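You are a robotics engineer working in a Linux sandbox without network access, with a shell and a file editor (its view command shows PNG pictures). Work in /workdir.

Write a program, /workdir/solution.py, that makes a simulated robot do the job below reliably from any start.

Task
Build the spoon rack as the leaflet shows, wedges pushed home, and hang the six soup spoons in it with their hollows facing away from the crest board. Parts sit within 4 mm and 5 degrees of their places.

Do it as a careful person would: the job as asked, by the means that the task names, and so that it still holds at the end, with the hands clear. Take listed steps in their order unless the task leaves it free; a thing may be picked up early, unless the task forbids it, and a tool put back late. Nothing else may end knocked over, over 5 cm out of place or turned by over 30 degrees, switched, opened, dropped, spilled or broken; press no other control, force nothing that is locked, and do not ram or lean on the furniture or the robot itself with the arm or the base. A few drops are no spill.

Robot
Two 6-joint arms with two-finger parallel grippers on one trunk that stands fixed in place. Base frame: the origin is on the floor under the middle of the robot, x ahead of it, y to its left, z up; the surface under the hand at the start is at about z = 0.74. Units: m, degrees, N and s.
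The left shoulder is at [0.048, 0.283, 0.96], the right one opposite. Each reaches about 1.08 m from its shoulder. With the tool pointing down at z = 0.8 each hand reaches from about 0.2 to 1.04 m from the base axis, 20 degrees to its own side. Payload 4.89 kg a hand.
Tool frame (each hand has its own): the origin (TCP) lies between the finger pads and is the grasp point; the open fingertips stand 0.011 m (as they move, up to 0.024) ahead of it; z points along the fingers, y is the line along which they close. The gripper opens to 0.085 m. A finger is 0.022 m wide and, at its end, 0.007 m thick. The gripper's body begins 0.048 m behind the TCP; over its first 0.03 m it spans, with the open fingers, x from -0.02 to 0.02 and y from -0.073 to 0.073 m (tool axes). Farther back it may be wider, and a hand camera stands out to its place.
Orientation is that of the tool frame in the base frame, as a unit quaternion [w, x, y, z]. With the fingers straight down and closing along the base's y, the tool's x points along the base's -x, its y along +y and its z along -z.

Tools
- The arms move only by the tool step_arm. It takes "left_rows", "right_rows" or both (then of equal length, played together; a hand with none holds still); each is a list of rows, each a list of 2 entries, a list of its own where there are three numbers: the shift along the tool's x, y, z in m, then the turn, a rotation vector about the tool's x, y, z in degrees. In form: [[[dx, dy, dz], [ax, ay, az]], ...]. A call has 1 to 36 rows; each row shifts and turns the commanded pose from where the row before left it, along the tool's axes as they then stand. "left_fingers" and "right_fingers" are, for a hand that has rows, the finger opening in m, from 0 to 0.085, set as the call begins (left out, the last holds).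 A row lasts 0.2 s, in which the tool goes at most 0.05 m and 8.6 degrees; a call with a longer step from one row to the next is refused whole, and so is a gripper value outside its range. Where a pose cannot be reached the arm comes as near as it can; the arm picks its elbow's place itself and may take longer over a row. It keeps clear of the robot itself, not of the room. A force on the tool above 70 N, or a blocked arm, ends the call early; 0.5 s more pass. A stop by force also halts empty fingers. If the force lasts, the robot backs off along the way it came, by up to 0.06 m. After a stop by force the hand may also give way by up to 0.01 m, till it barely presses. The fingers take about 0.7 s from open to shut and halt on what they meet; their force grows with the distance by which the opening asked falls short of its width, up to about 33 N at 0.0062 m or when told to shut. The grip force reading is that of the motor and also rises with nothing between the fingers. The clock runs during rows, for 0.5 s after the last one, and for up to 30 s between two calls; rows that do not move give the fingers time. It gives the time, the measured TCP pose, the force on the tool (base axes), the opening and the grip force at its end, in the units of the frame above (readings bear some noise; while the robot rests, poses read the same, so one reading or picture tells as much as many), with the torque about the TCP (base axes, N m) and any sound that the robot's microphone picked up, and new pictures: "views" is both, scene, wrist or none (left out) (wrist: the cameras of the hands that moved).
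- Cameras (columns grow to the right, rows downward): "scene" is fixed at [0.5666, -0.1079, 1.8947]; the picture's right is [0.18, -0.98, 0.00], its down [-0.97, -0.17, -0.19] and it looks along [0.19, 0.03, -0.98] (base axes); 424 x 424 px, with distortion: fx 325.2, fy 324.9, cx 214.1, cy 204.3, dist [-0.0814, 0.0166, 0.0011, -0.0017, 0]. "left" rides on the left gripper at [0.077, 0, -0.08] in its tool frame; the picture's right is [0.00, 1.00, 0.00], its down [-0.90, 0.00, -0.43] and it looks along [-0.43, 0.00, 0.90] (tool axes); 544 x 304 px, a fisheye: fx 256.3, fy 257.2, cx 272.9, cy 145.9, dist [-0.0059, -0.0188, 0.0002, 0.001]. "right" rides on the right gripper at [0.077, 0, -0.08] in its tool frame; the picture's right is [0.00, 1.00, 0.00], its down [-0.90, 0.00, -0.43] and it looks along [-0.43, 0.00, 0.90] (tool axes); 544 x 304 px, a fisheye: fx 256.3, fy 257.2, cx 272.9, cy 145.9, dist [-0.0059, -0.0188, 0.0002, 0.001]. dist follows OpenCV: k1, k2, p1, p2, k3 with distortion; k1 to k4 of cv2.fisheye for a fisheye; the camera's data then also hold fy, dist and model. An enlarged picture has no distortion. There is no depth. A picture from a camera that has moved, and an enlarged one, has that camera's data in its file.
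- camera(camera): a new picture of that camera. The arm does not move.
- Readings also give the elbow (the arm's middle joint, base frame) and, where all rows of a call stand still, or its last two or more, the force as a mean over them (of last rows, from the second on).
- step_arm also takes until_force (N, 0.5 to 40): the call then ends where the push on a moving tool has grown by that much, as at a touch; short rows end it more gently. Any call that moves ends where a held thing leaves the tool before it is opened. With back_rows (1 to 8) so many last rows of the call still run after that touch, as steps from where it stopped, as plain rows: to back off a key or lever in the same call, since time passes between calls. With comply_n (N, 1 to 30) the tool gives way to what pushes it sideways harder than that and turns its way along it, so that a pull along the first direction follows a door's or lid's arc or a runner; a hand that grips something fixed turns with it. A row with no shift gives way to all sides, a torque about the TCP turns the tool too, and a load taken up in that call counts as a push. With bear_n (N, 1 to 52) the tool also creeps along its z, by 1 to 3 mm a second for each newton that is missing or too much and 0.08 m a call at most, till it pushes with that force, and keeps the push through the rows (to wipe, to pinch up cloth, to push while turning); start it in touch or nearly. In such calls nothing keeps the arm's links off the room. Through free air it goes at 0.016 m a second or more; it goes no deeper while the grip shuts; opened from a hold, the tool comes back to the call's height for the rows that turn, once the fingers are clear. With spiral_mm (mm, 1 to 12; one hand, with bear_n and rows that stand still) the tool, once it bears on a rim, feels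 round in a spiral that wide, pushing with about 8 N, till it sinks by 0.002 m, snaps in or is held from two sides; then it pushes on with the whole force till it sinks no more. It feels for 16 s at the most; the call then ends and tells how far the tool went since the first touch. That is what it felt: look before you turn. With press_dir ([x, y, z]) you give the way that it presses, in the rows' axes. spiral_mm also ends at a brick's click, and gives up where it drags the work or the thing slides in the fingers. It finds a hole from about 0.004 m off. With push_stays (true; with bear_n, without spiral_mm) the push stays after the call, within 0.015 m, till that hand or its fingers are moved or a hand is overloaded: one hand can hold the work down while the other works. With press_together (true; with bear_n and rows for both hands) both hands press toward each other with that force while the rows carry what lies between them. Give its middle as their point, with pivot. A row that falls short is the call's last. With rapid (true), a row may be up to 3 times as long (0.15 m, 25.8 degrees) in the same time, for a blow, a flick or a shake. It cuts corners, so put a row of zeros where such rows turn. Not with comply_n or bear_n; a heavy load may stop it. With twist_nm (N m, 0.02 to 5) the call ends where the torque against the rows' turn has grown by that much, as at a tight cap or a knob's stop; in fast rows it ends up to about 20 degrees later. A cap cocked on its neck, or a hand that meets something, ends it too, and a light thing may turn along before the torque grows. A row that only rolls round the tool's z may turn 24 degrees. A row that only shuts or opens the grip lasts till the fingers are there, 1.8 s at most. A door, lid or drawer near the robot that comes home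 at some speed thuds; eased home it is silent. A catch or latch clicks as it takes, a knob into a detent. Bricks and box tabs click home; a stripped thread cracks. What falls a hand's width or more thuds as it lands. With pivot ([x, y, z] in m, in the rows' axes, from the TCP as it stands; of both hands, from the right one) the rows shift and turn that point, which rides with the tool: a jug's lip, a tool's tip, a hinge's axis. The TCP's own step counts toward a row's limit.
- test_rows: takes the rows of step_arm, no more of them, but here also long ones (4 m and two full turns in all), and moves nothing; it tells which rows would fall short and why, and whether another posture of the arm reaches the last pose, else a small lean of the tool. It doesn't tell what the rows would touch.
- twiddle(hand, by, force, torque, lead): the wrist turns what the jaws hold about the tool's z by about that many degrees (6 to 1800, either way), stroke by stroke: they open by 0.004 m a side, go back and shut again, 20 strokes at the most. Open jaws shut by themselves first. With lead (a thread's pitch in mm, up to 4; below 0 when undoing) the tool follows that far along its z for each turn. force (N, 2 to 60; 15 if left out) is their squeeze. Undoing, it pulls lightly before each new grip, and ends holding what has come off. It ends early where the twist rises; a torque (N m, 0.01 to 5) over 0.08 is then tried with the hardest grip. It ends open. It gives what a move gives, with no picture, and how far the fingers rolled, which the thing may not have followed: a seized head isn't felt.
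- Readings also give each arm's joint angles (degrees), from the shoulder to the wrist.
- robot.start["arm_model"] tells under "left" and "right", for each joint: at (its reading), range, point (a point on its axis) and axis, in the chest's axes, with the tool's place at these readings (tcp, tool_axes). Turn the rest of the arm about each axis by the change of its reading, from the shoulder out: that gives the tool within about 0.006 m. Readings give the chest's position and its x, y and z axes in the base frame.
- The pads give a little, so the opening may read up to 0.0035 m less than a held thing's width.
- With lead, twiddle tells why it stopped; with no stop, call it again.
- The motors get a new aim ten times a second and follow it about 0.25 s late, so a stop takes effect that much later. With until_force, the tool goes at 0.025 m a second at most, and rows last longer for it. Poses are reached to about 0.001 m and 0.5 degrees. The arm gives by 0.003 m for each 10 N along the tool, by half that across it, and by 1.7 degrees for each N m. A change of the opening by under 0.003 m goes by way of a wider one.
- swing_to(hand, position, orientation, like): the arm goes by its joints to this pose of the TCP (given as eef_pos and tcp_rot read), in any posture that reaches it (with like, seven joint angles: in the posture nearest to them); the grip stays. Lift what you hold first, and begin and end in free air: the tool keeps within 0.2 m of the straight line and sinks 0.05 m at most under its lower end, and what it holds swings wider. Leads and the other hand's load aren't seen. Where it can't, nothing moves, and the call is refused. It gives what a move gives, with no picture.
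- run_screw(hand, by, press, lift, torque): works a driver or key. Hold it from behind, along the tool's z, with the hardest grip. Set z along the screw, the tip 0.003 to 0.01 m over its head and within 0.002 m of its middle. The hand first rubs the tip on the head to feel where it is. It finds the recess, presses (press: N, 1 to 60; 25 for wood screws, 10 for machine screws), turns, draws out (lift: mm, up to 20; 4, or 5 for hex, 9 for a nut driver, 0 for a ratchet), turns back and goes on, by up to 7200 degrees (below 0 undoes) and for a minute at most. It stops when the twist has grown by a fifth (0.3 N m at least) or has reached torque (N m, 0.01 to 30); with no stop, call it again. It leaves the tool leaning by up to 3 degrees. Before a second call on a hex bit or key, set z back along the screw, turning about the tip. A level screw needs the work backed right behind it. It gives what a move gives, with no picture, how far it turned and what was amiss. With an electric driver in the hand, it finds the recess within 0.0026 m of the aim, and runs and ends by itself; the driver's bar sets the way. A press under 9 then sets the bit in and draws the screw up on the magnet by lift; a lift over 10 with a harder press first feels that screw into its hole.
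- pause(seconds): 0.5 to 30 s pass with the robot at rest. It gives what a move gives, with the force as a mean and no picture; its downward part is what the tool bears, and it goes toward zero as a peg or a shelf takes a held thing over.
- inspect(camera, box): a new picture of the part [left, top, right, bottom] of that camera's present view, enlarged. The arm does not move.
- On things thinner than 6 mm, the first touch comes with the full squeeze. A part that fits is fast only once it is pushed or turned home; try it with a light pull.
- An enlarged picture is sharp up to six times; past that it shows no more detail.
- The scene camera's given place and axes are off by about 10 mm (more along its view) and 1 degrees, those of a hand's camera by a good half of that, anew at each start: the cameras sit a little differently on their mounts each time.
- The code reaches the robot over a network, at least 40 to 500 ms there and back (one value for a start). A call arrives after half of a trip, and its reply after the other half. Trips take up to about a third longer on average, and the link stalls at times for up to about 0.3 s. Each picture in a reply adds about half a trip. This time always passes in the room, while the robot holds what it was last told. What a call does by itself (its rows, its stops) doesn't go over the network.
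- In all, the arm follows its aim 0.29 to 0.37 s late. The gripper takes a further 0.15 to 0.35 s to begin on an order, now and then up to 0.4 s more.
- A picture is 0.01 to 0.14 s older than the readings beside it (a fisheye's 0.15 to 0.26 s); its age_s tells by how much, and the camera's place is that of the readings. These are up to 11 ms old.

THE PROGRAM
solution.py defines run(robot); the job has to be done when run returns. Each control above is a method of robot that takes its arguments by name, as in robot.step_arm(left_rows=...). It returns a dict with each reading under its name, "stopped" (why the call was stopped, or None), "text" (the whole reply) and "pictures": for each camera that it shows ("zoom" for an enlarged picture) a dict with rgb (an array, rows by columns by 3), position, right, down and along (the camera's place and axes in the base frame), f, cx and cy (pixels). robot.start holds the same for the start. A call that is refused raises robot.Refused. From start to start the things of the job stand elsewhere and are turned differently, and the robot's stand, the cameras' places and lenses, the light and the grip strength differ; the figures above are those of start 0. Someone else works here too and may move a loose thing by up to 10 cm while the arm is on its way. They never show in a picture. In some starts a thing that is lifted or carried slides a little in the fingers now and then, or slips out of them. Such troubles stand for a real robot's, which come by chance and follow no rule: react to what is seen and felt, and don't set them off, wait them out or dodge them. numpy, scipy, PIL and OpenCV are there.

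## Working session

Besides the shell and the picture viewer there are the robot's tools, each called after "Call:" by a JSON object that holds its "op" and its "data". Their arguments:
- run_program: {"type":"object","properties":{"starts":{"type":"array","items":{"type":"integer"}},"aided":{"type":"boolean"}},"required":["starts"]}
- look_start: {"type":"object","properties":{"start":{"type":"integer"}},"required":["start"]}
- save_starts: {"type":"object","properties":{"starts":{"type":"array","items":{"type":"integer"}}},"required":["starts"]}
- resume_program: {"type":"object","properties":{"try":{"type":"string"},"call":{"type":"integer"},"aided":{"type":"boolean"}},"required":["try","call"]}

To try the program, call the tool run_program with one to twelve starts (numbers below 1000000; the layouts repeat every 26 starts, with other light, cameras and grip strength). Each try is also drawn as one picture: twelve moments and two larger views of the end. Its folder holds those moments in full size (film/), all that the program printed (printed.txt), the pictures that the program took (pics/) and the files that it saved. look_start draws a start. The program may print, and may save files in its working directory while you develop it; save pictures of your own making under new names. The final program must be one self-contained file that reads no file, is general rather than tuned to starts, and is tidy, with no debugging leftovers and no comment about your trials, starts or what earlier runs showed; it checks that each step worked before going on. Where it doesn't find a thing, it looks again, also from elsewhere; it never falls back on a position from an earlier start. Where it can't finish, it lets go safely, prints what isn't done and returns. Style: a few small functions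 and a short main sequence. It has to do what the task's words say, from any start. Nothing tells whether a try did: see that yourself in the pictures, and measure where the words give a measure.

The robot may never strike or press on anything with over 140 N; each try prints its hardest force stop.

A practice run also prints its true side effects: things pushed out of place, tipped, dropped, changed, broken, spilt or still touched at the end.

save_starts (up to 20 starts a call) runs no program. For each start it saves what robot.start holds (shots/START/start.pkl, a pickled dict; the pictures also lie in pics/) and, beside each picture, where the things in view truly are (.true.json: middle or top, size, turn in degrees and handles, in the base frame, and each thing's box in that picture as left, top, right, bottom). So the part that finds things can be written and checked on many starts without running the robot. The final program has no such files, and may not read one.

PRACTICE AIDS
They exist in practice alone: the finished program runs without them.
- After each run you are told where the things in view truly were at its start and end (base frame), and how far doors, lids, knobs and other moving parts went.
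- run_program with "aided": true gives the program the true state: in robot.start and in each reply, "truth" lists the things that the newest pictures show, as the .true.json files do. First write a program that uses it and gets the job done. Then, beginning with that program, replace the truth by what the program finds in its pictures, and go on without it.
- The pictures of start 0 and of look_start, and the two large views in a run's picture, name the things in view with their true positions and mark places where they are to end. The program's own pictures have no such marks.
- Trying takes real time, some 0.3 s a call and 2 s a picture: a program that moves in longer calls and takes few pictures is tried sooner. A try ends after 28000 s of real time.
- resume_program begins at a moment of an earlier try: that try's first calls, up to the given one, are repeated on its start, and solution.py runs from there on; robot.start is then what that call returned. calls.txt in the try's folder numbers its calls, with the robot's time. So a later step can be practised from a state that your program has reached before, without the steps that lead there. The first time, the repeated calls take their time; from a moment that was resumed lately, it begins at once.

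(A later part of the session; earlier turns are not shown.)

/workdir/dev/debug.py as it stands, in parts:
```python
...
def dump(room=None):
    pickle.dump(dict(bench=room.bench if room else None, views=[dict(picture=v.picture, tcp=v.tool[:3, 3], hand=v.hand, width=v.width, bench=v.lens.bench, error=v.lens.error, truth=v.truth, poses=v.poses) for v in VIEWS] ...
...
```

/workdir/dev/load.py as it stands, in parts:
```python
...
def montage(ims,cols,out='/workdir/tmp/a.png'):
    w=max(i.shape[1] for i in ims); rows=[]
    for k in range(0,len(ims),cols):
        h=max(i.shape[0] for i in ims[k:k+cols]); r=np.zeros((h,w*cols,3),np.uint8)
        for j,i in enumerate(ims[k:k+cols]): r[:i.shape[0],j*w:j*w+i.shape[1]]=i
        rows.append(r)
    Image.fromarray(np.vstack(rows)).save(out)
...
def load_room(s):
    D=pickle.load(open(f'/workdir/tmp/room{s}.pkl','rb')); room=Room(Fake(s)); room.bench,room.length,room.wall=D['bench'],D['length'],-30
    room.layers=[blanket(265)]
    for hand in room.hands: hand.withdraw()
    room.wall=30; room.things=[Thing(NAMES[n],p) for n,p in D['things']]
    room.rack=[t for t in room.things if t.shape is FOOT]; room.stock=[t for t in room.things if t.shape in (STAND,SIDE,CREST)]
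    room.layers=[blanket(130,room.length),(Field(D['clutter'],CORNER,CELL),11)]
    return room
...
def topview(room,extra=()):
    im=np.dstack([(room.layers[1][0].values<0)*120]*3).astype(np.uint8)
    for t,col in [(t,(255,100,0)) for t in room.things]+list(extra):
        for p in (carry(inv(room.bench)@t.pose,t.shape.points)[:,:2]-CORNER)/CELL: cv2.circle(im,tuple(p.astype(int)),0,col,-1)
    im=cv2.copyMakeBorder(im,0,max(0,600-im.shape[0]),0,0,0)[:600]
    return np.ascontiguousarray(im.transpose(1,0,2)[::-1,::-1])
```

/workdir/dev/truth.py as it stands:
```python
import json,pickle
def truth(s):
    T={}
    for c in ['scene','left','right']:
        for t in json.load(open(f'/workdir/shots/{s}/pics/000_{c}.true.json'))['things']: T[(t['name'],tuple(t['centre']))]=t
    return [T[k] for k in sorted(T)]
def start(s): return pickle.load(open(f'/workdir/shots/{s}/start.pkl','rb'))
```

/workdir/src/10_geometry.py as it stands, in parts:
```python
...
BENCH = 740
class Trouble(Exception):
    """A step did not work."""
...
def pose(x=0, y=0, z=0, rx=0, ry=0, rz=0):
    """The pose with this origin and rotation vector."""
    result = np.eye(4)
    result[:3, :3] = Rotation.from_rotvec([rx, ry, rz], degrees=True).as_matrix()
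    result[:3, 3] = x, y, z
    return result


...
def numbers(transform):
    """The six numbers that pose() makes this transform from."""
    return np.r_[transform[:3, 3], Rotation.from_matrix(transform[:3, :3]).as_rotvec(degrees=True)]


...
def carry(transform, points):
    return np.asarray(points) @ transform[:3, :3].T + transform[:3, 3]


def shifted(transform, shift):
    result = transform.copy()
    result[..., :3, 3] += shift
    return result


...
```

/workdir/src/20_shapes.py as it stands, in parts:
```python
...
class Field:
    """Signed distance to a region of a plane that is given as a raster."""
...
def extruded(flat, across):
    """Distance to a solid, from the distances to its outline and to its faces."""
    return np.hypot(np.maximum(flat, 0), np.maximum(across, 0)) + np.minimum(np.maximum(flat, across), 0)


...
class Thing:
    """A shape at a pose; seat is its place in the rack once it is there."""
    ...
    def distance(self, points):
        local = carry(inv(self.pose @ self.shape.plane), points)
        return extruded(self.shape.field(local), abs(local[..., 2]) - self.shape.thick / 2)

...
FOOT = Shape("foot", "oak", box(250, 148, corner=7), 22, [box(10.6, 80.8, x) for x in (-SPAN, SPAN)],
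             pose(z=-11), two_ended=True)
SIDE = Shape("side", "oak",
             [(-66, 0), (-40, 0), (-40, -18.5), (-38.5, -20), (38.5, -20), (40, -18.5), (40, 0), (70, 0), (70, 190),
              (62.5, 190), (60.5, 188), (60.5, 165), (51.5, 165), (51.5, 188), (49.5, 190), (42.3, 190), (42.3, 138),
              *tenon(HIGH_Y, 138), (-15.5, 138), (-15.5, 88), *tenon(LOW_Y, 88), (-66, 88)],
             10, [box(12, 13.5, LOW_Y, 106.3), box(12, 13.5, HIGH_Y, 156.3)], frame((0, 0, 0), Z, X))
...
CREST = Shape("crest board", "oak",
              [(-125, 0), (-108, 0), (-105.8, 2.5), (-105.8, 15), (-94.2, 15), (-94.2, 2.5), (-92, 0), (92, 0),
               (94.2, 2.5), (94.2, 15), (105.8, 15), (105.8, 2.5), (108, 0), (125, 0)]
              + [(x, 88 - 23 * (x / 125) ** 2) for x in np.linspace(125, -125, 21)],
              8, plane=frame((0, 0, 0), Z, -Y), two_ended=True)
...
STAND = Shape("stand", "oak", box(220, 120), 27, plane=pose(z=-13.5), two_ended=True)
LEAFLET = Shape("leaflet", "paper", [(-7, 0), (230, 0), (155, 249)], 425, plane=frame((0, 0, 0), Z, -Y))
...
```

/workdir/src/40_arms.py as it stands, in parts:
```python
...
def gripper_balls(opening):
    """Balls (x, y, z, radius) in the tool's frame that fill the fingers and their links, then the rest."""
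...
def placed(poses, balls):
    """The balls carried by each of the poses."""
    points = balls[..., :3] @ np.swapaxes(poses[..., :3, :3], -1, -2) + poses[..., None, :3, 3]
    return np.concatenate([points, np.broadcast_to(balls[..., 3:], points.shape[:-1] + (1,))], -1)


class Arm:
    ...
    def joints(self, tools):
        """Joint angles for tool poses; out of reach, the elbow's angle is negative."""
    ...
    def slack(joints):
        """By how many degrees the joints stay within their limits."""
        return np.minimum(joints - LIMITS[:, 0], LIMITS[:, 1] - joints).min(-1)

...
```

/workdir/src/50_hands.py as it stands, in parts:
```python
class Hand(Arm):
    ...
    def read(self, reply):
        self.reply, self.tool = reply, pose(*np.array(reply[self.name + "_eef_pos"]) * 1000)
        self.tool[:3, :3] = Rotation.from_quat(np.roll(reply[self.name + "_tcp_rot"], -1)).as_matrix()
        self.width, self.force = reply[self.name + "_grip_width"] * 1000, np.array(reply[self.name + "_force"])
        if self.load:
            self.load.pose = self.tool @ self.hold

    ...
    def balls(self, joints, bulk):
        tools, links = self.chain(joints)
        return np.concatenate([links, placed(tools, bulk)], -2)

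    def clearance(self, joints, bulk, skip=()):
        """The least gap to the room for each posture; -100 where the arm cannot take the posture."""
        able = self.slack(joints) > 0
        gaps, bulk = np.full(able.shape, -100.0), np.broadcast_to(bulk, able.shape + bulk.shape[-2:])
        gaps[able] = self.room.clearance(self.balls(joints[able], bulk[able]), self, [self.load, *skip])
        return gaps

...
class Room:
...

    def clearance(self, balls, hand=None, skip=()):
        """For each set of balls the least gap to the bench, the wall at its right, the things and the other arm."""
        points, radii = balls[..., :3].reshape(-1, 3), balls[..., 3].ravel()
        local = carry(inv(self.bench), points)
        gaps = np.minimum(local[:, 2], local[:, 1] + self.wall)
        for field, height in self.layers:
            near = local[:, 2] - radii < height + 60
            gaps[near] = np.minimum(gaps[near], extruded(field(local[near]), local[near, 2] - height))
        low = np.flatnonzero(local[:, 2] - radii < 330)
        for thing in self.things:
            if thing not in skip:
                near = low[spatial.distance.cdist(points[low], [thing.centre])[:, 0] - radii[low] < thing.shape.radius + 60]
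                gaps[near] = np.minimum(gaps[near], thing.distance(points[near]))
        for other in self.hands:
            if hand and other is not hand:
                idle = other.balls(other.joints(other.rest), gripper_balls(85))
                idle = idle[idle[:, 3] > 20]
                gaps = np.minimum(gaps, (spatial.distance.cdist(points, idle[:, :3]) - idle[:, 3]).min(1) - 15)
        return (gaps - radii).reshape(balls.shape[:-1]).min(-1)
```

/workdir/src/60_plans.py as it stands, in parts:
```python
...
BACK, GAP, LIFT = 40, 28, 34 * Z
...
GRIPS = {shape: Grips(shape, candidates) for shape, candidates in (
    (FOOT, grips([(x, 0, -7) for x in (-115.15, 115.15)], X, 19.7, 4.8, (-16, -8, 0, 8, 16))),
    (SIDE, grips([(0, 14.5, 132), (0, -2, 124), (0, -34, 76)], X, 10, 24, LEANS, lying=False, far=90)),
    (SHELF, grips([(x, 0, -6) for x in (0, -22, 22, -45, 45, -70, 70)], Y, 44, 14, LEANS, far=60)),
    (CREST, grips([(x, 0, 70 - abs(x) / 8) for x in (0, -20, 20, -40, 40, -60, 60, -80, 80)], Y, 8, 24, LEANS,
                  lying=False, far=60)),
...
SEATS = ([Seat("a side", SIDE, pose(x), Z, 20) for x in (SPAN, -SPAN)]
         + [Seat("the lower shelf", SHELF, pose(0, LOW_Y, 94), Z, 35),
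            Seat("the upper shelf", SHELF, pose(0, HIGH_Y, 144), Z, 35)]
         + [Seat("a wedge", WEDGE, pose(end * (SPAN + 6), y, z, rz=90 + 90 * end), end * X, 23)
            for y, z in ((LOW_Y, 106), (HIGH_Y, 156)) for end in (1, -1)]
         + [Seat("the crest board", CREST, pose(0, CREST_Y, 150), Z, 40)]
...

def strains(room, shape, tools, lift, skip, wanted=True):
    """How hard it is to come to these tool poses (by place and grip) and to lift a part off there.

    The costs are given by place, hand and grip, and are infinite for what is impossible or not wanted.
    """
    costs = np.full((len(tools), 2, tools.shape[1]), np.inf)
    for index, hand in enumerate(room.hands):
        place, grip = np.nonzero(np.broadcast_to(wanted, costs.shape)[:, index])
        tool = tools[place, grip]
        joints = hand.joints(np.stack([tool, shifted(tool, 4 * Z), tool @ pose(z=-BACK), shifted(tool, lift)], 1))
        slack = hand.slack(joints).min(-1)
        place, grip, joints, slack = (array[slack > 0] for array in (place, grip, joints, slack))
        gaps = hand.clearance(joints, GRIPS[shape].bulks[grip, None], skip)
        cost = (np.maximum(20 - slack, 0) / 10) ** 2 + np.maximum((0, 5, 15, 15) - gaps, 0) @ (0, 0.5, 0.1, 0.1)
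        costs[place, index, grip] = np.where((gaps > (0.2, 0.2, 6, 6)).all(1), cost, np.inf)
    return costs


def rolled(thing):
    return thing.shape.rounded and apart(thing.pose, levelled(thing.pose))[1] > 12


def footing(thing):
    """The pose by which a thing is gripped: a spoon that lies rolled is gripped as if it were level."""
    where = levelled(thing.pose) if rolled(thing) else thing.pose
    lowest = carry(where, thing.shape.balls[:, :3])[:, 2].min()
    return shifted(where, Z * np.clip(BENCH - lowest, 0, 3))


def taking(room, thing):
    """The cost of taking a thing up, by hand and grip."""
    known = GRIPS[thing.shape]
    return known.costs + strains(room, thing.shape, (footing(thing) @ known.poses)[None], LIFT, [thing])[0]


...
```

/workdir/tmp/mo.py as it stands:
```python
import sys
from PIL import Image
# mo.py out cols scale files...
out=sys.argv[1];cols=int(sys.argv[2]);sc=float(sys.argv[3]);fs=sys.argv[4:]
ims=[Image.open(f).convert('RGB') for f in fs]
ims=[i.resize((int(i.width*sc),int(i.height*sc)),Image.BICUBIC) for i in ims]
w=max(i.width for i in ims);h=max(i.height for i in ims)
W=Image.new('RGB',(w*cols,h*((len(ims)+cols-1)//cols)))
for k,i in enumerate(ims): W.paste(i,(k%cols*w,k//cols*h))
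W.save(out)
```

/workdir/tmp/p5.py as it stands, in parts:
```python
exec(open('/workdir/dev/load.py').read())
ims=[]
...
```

View /workdir/tmp/a.png

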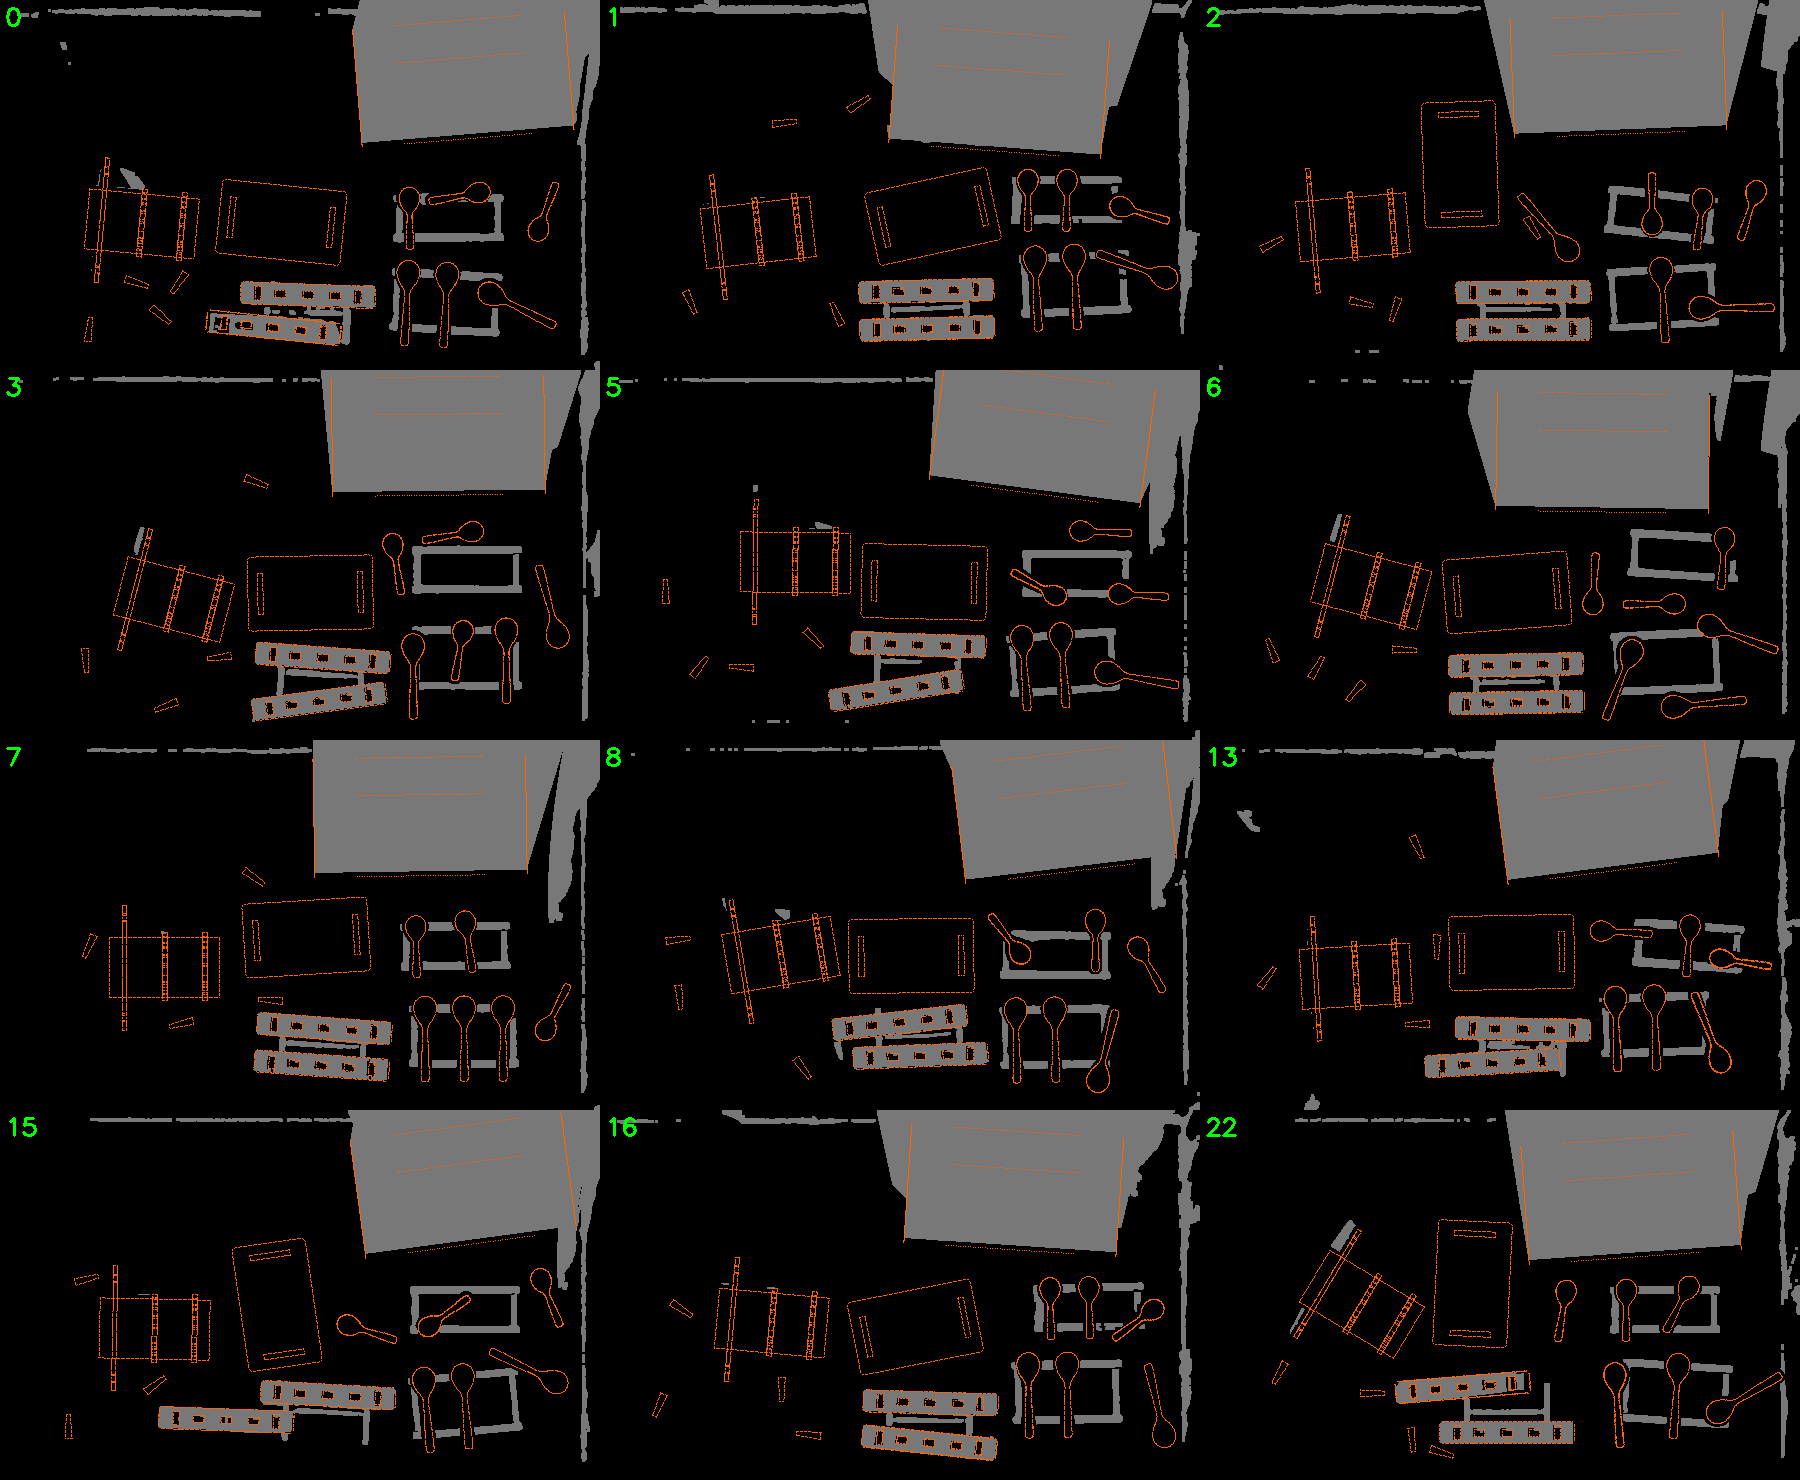

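```bash
cd /workdir; export OMP_NUM_THREADS=1 OPENBLAS_NUM_THREADS=1
python - <<'E'
p='src/50_hands.py'; s=open(p).read()
s=s.replace('''    def clearance(self, joints, bulk, skip=()):
        """The least gap to the room for each posture; -100 where the arm cannot take the posture."""
        able = self.slack(joints) > 0
''','''    def clearance(self, joints, bulk, things=None):
        """The least gap to the room, with these things in it, for each posture; -100 for one that is impossible."""
        able, things = self.slack(joints) > 0, things or self.room.without(self.load)
''').replace("self, [self.load, *skip])","self, things)")
old=s[s.index("    def clearance(self, balls, hand=None"):]
s=s.replace(old,'''    def without(self, *things):
        return [thing for thing in self.things if thing not in things]

    def clearance(self, balls, hand, things):
        """For each set of balls the least gap to the bench, the wall at its right, the things and the other arm."""
        points, radii = balls[..., :3].reshape(-1, 3), balls[..., 3].ravel()
        local = carry(inv(self.bench), points)
        gaps = np.minimum(local[:, 2], local[:, 1] + self.wall)
        for field, height in self.layers:
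            near = local[:, 2] - radii < height + 60
            gaps[near] = np.minimum(gaps[near], extruded(field(local[near]), local[near, 2] - height))
        low = np.flatnonzero(local[:, 2] - radii < 330)
        for thing in things:
            near = low[spatial.distance.cdist(points[low], [thing.centre])[:, 0] - radii[low] < thing.shape.radius + 60]
            gaps[near] = np.minimum(gaps[near], thing.distance(points[near]))
        other, = (other for other in self.hands if other is not hand)
        idle = other.balls(other.joints(other.rest), gripper_balls(85))
        idle = idle[idle[:, 3] > 20]
        gaps = np.minimum(gaps, (spatial.distance.cdist(points, idle[:, :3]) - idle[:, 3]).min(1) - 15)
        return (gaps - radii).reshape(balls.shape[:-1]).min(-1)
''')
open(p,'w').write(s)
p='src/60_plans.py'; s=open(p).read()
s=s.replace("def strains(room, shape, tools, lift, skip, wanted=True):","def strains(room, things, shape, tools, lift, wanted=True):").replace("GRIPS[shape].bulks[grip, None], skip)","GRIPS[shape].bulks[grip, None], things)")
s=s.replace("    return shifted(where, Z * np.clip(BENCH - lowest, 0, 3))","    return shifted(where, Z * np.clip(BENCH - lowest, 0, 3))")
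s=s[:s.index("def taking(")]+'''def taking(room, things, thing):
    """The cost of taking a thing up from among these things, by hand and grip."""
    known, others = GRIPS[thing.shape], [other for other in things if other is not thing]
    return known.costs + strains(room, others, thing.shape, (footing(thing) @ known.poses)[None], LIFT)[0]


def seating(room, things, seat, site, wanted=True):
    """The cost of putting a part in its seat with the foot at this site, by the part's turn, hand and grip."""
    known = GRIPS[seat.shape]
    tools = np.array([site @ seat.pose @ turn @ known.holds for turn in seat.shape.turns])
    return strains(room, things, seat.shape, tools, site[:3, :3] @ seat.stage, wanted & ~known.rough)


def floor_plan(room, things):
    """The distance on the bench to these things, to the clutter and to the edges of the working area."""
    field = room.layers[-1][0]
    taken = np.uint8(field.values < 0)
    taken[:int(-CORNER[1] / CELL)] = taken[:, :int(-CORNER[0] / CELL)] = taken[-1] = taken[:, -1] = 1
    for thing in things:
        outline = (carry(inv(room.bench) @ thing.pose, thing.shape.balls[:, :3])[:, :2] - CORNER) / CELL
        cv2.fillConvexPoly(taken, cv2.convexHull(np.int32(np.rint(outline))), 1)
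    return Field(taken > 0, CORNER, CELL)


def floor_gaps(room, plan, shape, places):
    """The least distance in a floor plan for a part at each of these places."""
    return plan(placed(inv(room.bench) @ places, np.r_[shape.balls[::2], [[*shape.centre, 0]]])).min(-1)


def free_spots(room, things, shape):
    """Poses at which a part can lie on the bench with room around it."""
    draws = np.random.default_rng(0).uniform((40, 60, 0), (420, room.length, 360), (4000, 3))
    spots = np.array([room.bench @ pose(x, y, shape.thick / 2, rz=angle) for x, y, angle in draws])
    return spots[floor_gaps(room, floor_plan(room, things), shape, spots) > 32][:700]


class Move:
    """A thing, the hand and the grip for it, and where it is to go: into a seat with a turn, or else to a spot."""

    def __init__(self, room, thing, costs, targets, seat=None):
        target, hand, grip = np.unravel_index(costs.argmin(), costs.shape)
        self.cost, self.thing, self.seat, self.target = costs.min(), thing, seat, targets[target]
        self.hand, self.grip = room.hands[hand], GRIPS[thing.shape].each[grip]


def direct_move(room, thing, seat):
    take = taking(room, room.things, thing) + (np.inf if rolled(thing) else 0)
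    put = seating(room, room.without(thing), seat, room.rack[0].pose, np.isfinite(take))
    return Move(room, thing, take + put, thing.shape.turns, seat)


def relay_move(room, thing, seat, things):
    """A move to a free spot among these things from which the part can best go on to the seat."""
    known, others = GRIPS[thing.shape], [other for other in things if other is not thing]
    take, spots = taking(room, room.things, thing), free_spots(room, things, thing.shape)
    onward = known.costs + seating(room, others, seat, things[0].pose).min(0)
    handy = [costs < np.sort(costs, None)[16] for costs in (take, onward)]
    first = take + strains(room, others, thing.shape, spots[:, None] @ known.holds, LIFT, handy[0])
    second = onward + strains(room, others, thing.shape, spots[:, None] @ known.poses, LIFT, handy[1])
    astray = 20 + norm(spots[:, :3, 3] - carry(things[0].pose, -200 * Y), axis=1) / 50
    return Move(room, thing, 2 + first + np.minimum(second.min((1, 2)), astray)[:, None, None], spots)


def best_move(room, seat, parts):
    """The easiest move that brings one of the parts into the seat or nearer to it."""
    moves = [direct_move(room, thing, seat) for thing in parts]
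    if min(move.cost for move in moves) > 4 and seat.shape in LOOSE:
        thing = min(parts, key=lambda thing: taking(room, room.things, thing).min())
        moves.append(relay_move(room, thing, seat, room.things))
    move = min(moves, key=lambda move: move.cost)
    if np.isinf(move.cost):
        raise Trouble(f"no grip brings {seat.name} to its place")
    return move


def facing(room, where):
    """The foot's pose, end for end if need be, such that the rack will face the front of the bench."""
    return max((where @ turn for turn in FOOT.turns), key=lambda site: site[:3, 1] @ room.bench[:3, 0])


def built(site, count=len(SEATS)):
    """The foot at a site and so many parts in their seats."""
    return [Thing(FOOT, site)] + [Thing(seat.shape, site @ seat.pose) for seat in SEATS[:count]]


def site_cost(room, site, takes):
    """How hard it is to build the rack at this site; takes gives the cost of taking up the big parts."""
    around, total = [thing for thing in room.things if thing.shape in (STAND, LEAFLET, CREST)], 0
    for index, seat in sorted(enumerate(SEATS), key=lambda entry: entry[1].shape is not CREST):
        take = takes.get(seat.shape, GRIPS[seat.shape].costs)
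        cost = (take + seating(room, built(site, index) + around, seat, site, take < take.min() + 5)).min()
        total += cost ** 2
        if np.isinf(total):
            break
    return total


class Drags:
    """The cheapest ways to drag the foot over the bench, on a grid of shifts and turns round its present pose."""

    def __init__(self, room):
        self.room, foot = room, room.rack[0]
        steps = np.meshgrid(np.arange(-168, 90, 8), np.arange(-200, 201, 10), np.arange(-124, 125, 4), indexing="ij")
        self.places = np.zeros(steps[0].shape + (4, 4)) + [pose(rz=angle) @ foot.pose for angle in steps[2][0, 0]]
        self.places[..., :3, 3] = foot.pose[:3, 3] + np.stack(steps[:2], -1) @ room.bench[:3, :2].T
        start, small = (steps[0] == 0) & (steps[1] == 0) & (steps[2] == 0), small_things(room)
        gaps = floor_gaps(room, floor_plan(room, room.without(foot, *small)), FOOT, self.places)
        free = gaps >= min(gaps[start][0], 6)
        free[free] = np.max([hand.slack(hand.joints(self.places[free][:, None] @ GRIPS[FOOT].poses)).max(1)
                             for hand in room.hands], 0) > 4
        self.tolls = np.where(free, 1 + np.maximum(16 - gaps, 0) / 4, np.inf)
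        self.tolls[free] += 5 * (floor_gaps(room, floor_plan(room, small), FOOT, self.places[free]) < 8)
        self.costs = np.where(start, 0, np.inf)
        for _ in range(70):
            self.costs = np.minimum(self.costs, ndimage.minimum_filter(self.costs, 3) + self.tolls)

    def sites(self):
        """Cells with the foot pulled as near as it will come, at various turns and places along the bench."""
        cells = np.argwhere(np.isfinite(self.costs) & (self.tolls % 5 < 3.1))
        local = inv(self.room.bench) @ self.places[tuple(cells.T)]
        turns = np.degrees(np.arcsin(local[:, 0, 0] * np.sign(local[:, 1, 0])))
        order = np.argsort(local[:, 0, 3] + 0.3 * self.costs[tuple(cells.T)])
        groups = np.rint(np.c_[turns / 10, local[:, 1, 3] / 30])[order]
        first = np.unique(groups, axis=0, return_index=True)[1]
        return [tuple(cell) for cell in cells[order[np.sort(first[abs(groups[first, 0]) < 5])]][:40]]

    def way(self, cell):
        """The foot's poses from the present one to that of a cell."""
        cells, costs = [np.array(cell)], np.pad(self.costs, 1, constant_values=np.inf)
        steps = np.array(sorted(itertools.product((-1, 0, 1), repeat=3), key=norm))
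        while self.costs[tuple(cells[-1])] > 0:
            cells.append(cells[-1] + steps[np.argmin(costs[tuple((cells[-1] + 1 + steps).T)])])
        return self.places[tuple(np.array(cells[::-1]).T)]


def small_things(room):
    return [thing for thing in room.things if thing.shape.radius < 100 and not thing.seat]


def way_to_site(room):
    """The foot's poses on the way to a site where all seats can be reached; just one if it lies well."""
    takes = {shape: np.max([taking(room, room.things, thing) for thing in room.things if thing.shape is shape], 0)
             for shape in (SIDE, CREST)}
    present = site_cost(room, facing(room, room.rack[0].pose), takes)
    if present > 12:
        drags = Drags(room)
        costs = {cell: site_cost(room, facing(room, drags.places[cell]), takes) + drags.costs[cell] / 10
                 for cell in drags.sites()}
        cell = min(costs, key=costs.get)
        if costs[cell] + 4 < present:
            return drags.way(cell)
    return room.rack[0].pose[None]
'''
open(p,'w').write(s)
E
cat > tmp/p6.py <<'E'
exec(open('/workdir/dev/load.py').read())
ims=[]
for s in map(int,sys.argv[2:]):
    room=load_room(s); t0=time.time(); foot=room.rack[0]
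    takes = {shape: np.max([taking(room, room.things, thing) for thing in room.things if thing.shape is shape], 0) for shape in (SIDE, CREST)}
    c0=site_cost(room,facing(room,foot.pose),takes); t1=time.time()
    way=way_to_site(room); site=facing(room,way[-1])
    print(s,'present %.1f (%.1fs)'%(c0,t1-t0),numbers(foot.pose)[[0,1,5]].round(),'->',numbers(site)[[0,1,5]].round(),'n',len(way),'cost %.1f'%site_cost(room,site,takes),'t%.0f'%(time.time()-t0),flush=True)
    im=topview(room,[(Thing(FOOT,w),(0,90,200)) for w in way[::3]]+[(Thing(FOOT,site),(0,255,0))]); cv2.putText(im,str(s),(5,25),0,.8,(0,255,0),2); ims.append(im)
    pickle.dump(way,open(f'tmp/way{s}.pkl','wb'))
montage(ims,3,sys.argv[1])
E
(python tmp/p6.py tmp/a.png 0 1 2 3 5 6 > tmp/o1.txt 2>&1 &) ; python tmp/p6.py tmp/b.png 7 8 13 15 16 22 > tmp/o2.txt 2>&1; sleep 5; cat tmp/o1.txt tmp/o2.txt
```

```text
/workdir/src/60_plans.py:232: RuntimeWarning: invalid value encountered in remainder
  cells = np.argwhere(np.isfinite(self.costs) & (self.tolls % 5 < 3.1))
0 present inf (0.1s) [900.  27.  84.] -> [876.  47. -84.] n 4 cost 3.3 t12
1 present 2.4 (1.0s) [622. 591. 147.] -> [622. 591. -33.] n 1 cost 2.4 t3
2 present inf (0.3s) [1011.  -30.    2.] -> [875. -90. -82.] n 25 cost 5.3 t18
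3 present 3.1 (0.9s) [844. -26.  91.] -> [844. -26. -89.] n 1 cost 3.1 t3
/workdir/src/60_plans.py:232: RuntimeWarning: invalid value encountered in remainder
  cells = np.argwhere(np.isfinite(self.costs) & (self.tolls % 5 < 3.1))
7 present inf (0.1s) [945. -23.  93.] -> [889.   7. -83.] n 8 cost 6.6 t7
8 present 5.5 (1.0s) [855. -30.  90.] -> [855. -30. -90.] n 1 cost 5.5 t3
13 present 2.3 (1.1s) [ 664. -565.   46.] -> [ 664. -565. -134.] n 1 cost 2.3 t3
15 present inf (0.5s) [900.  36.   8.] -> [844.   6. -80.] n 23 cost 2.7 t18
16 present 3.3 (0.7s) [596. 615. 146.] -> [596. 615. -34.] n 1 cost 3.3 t2
22 present inf (0.2s) [942.  -5.  -3.] -> [854. -55. -83.] n 26 cost 4.0 t7
```

```bash
cd /workdir; sleep 5; cat tmp/o1.txt | tail -2; python tmp/mo.py tmp/c.png 1 1 tmp/a.png tmp/b.png
```

```text
5 present 12.2 (1.0s) [866. -53.  89.] -> [866. -53. -83.] n 3 cost 4.8 t10
6 present 10.6 (0.6s) [895. -24.  94.] -> [895. -24. -86.] n 1 cost 10.6 t1
```

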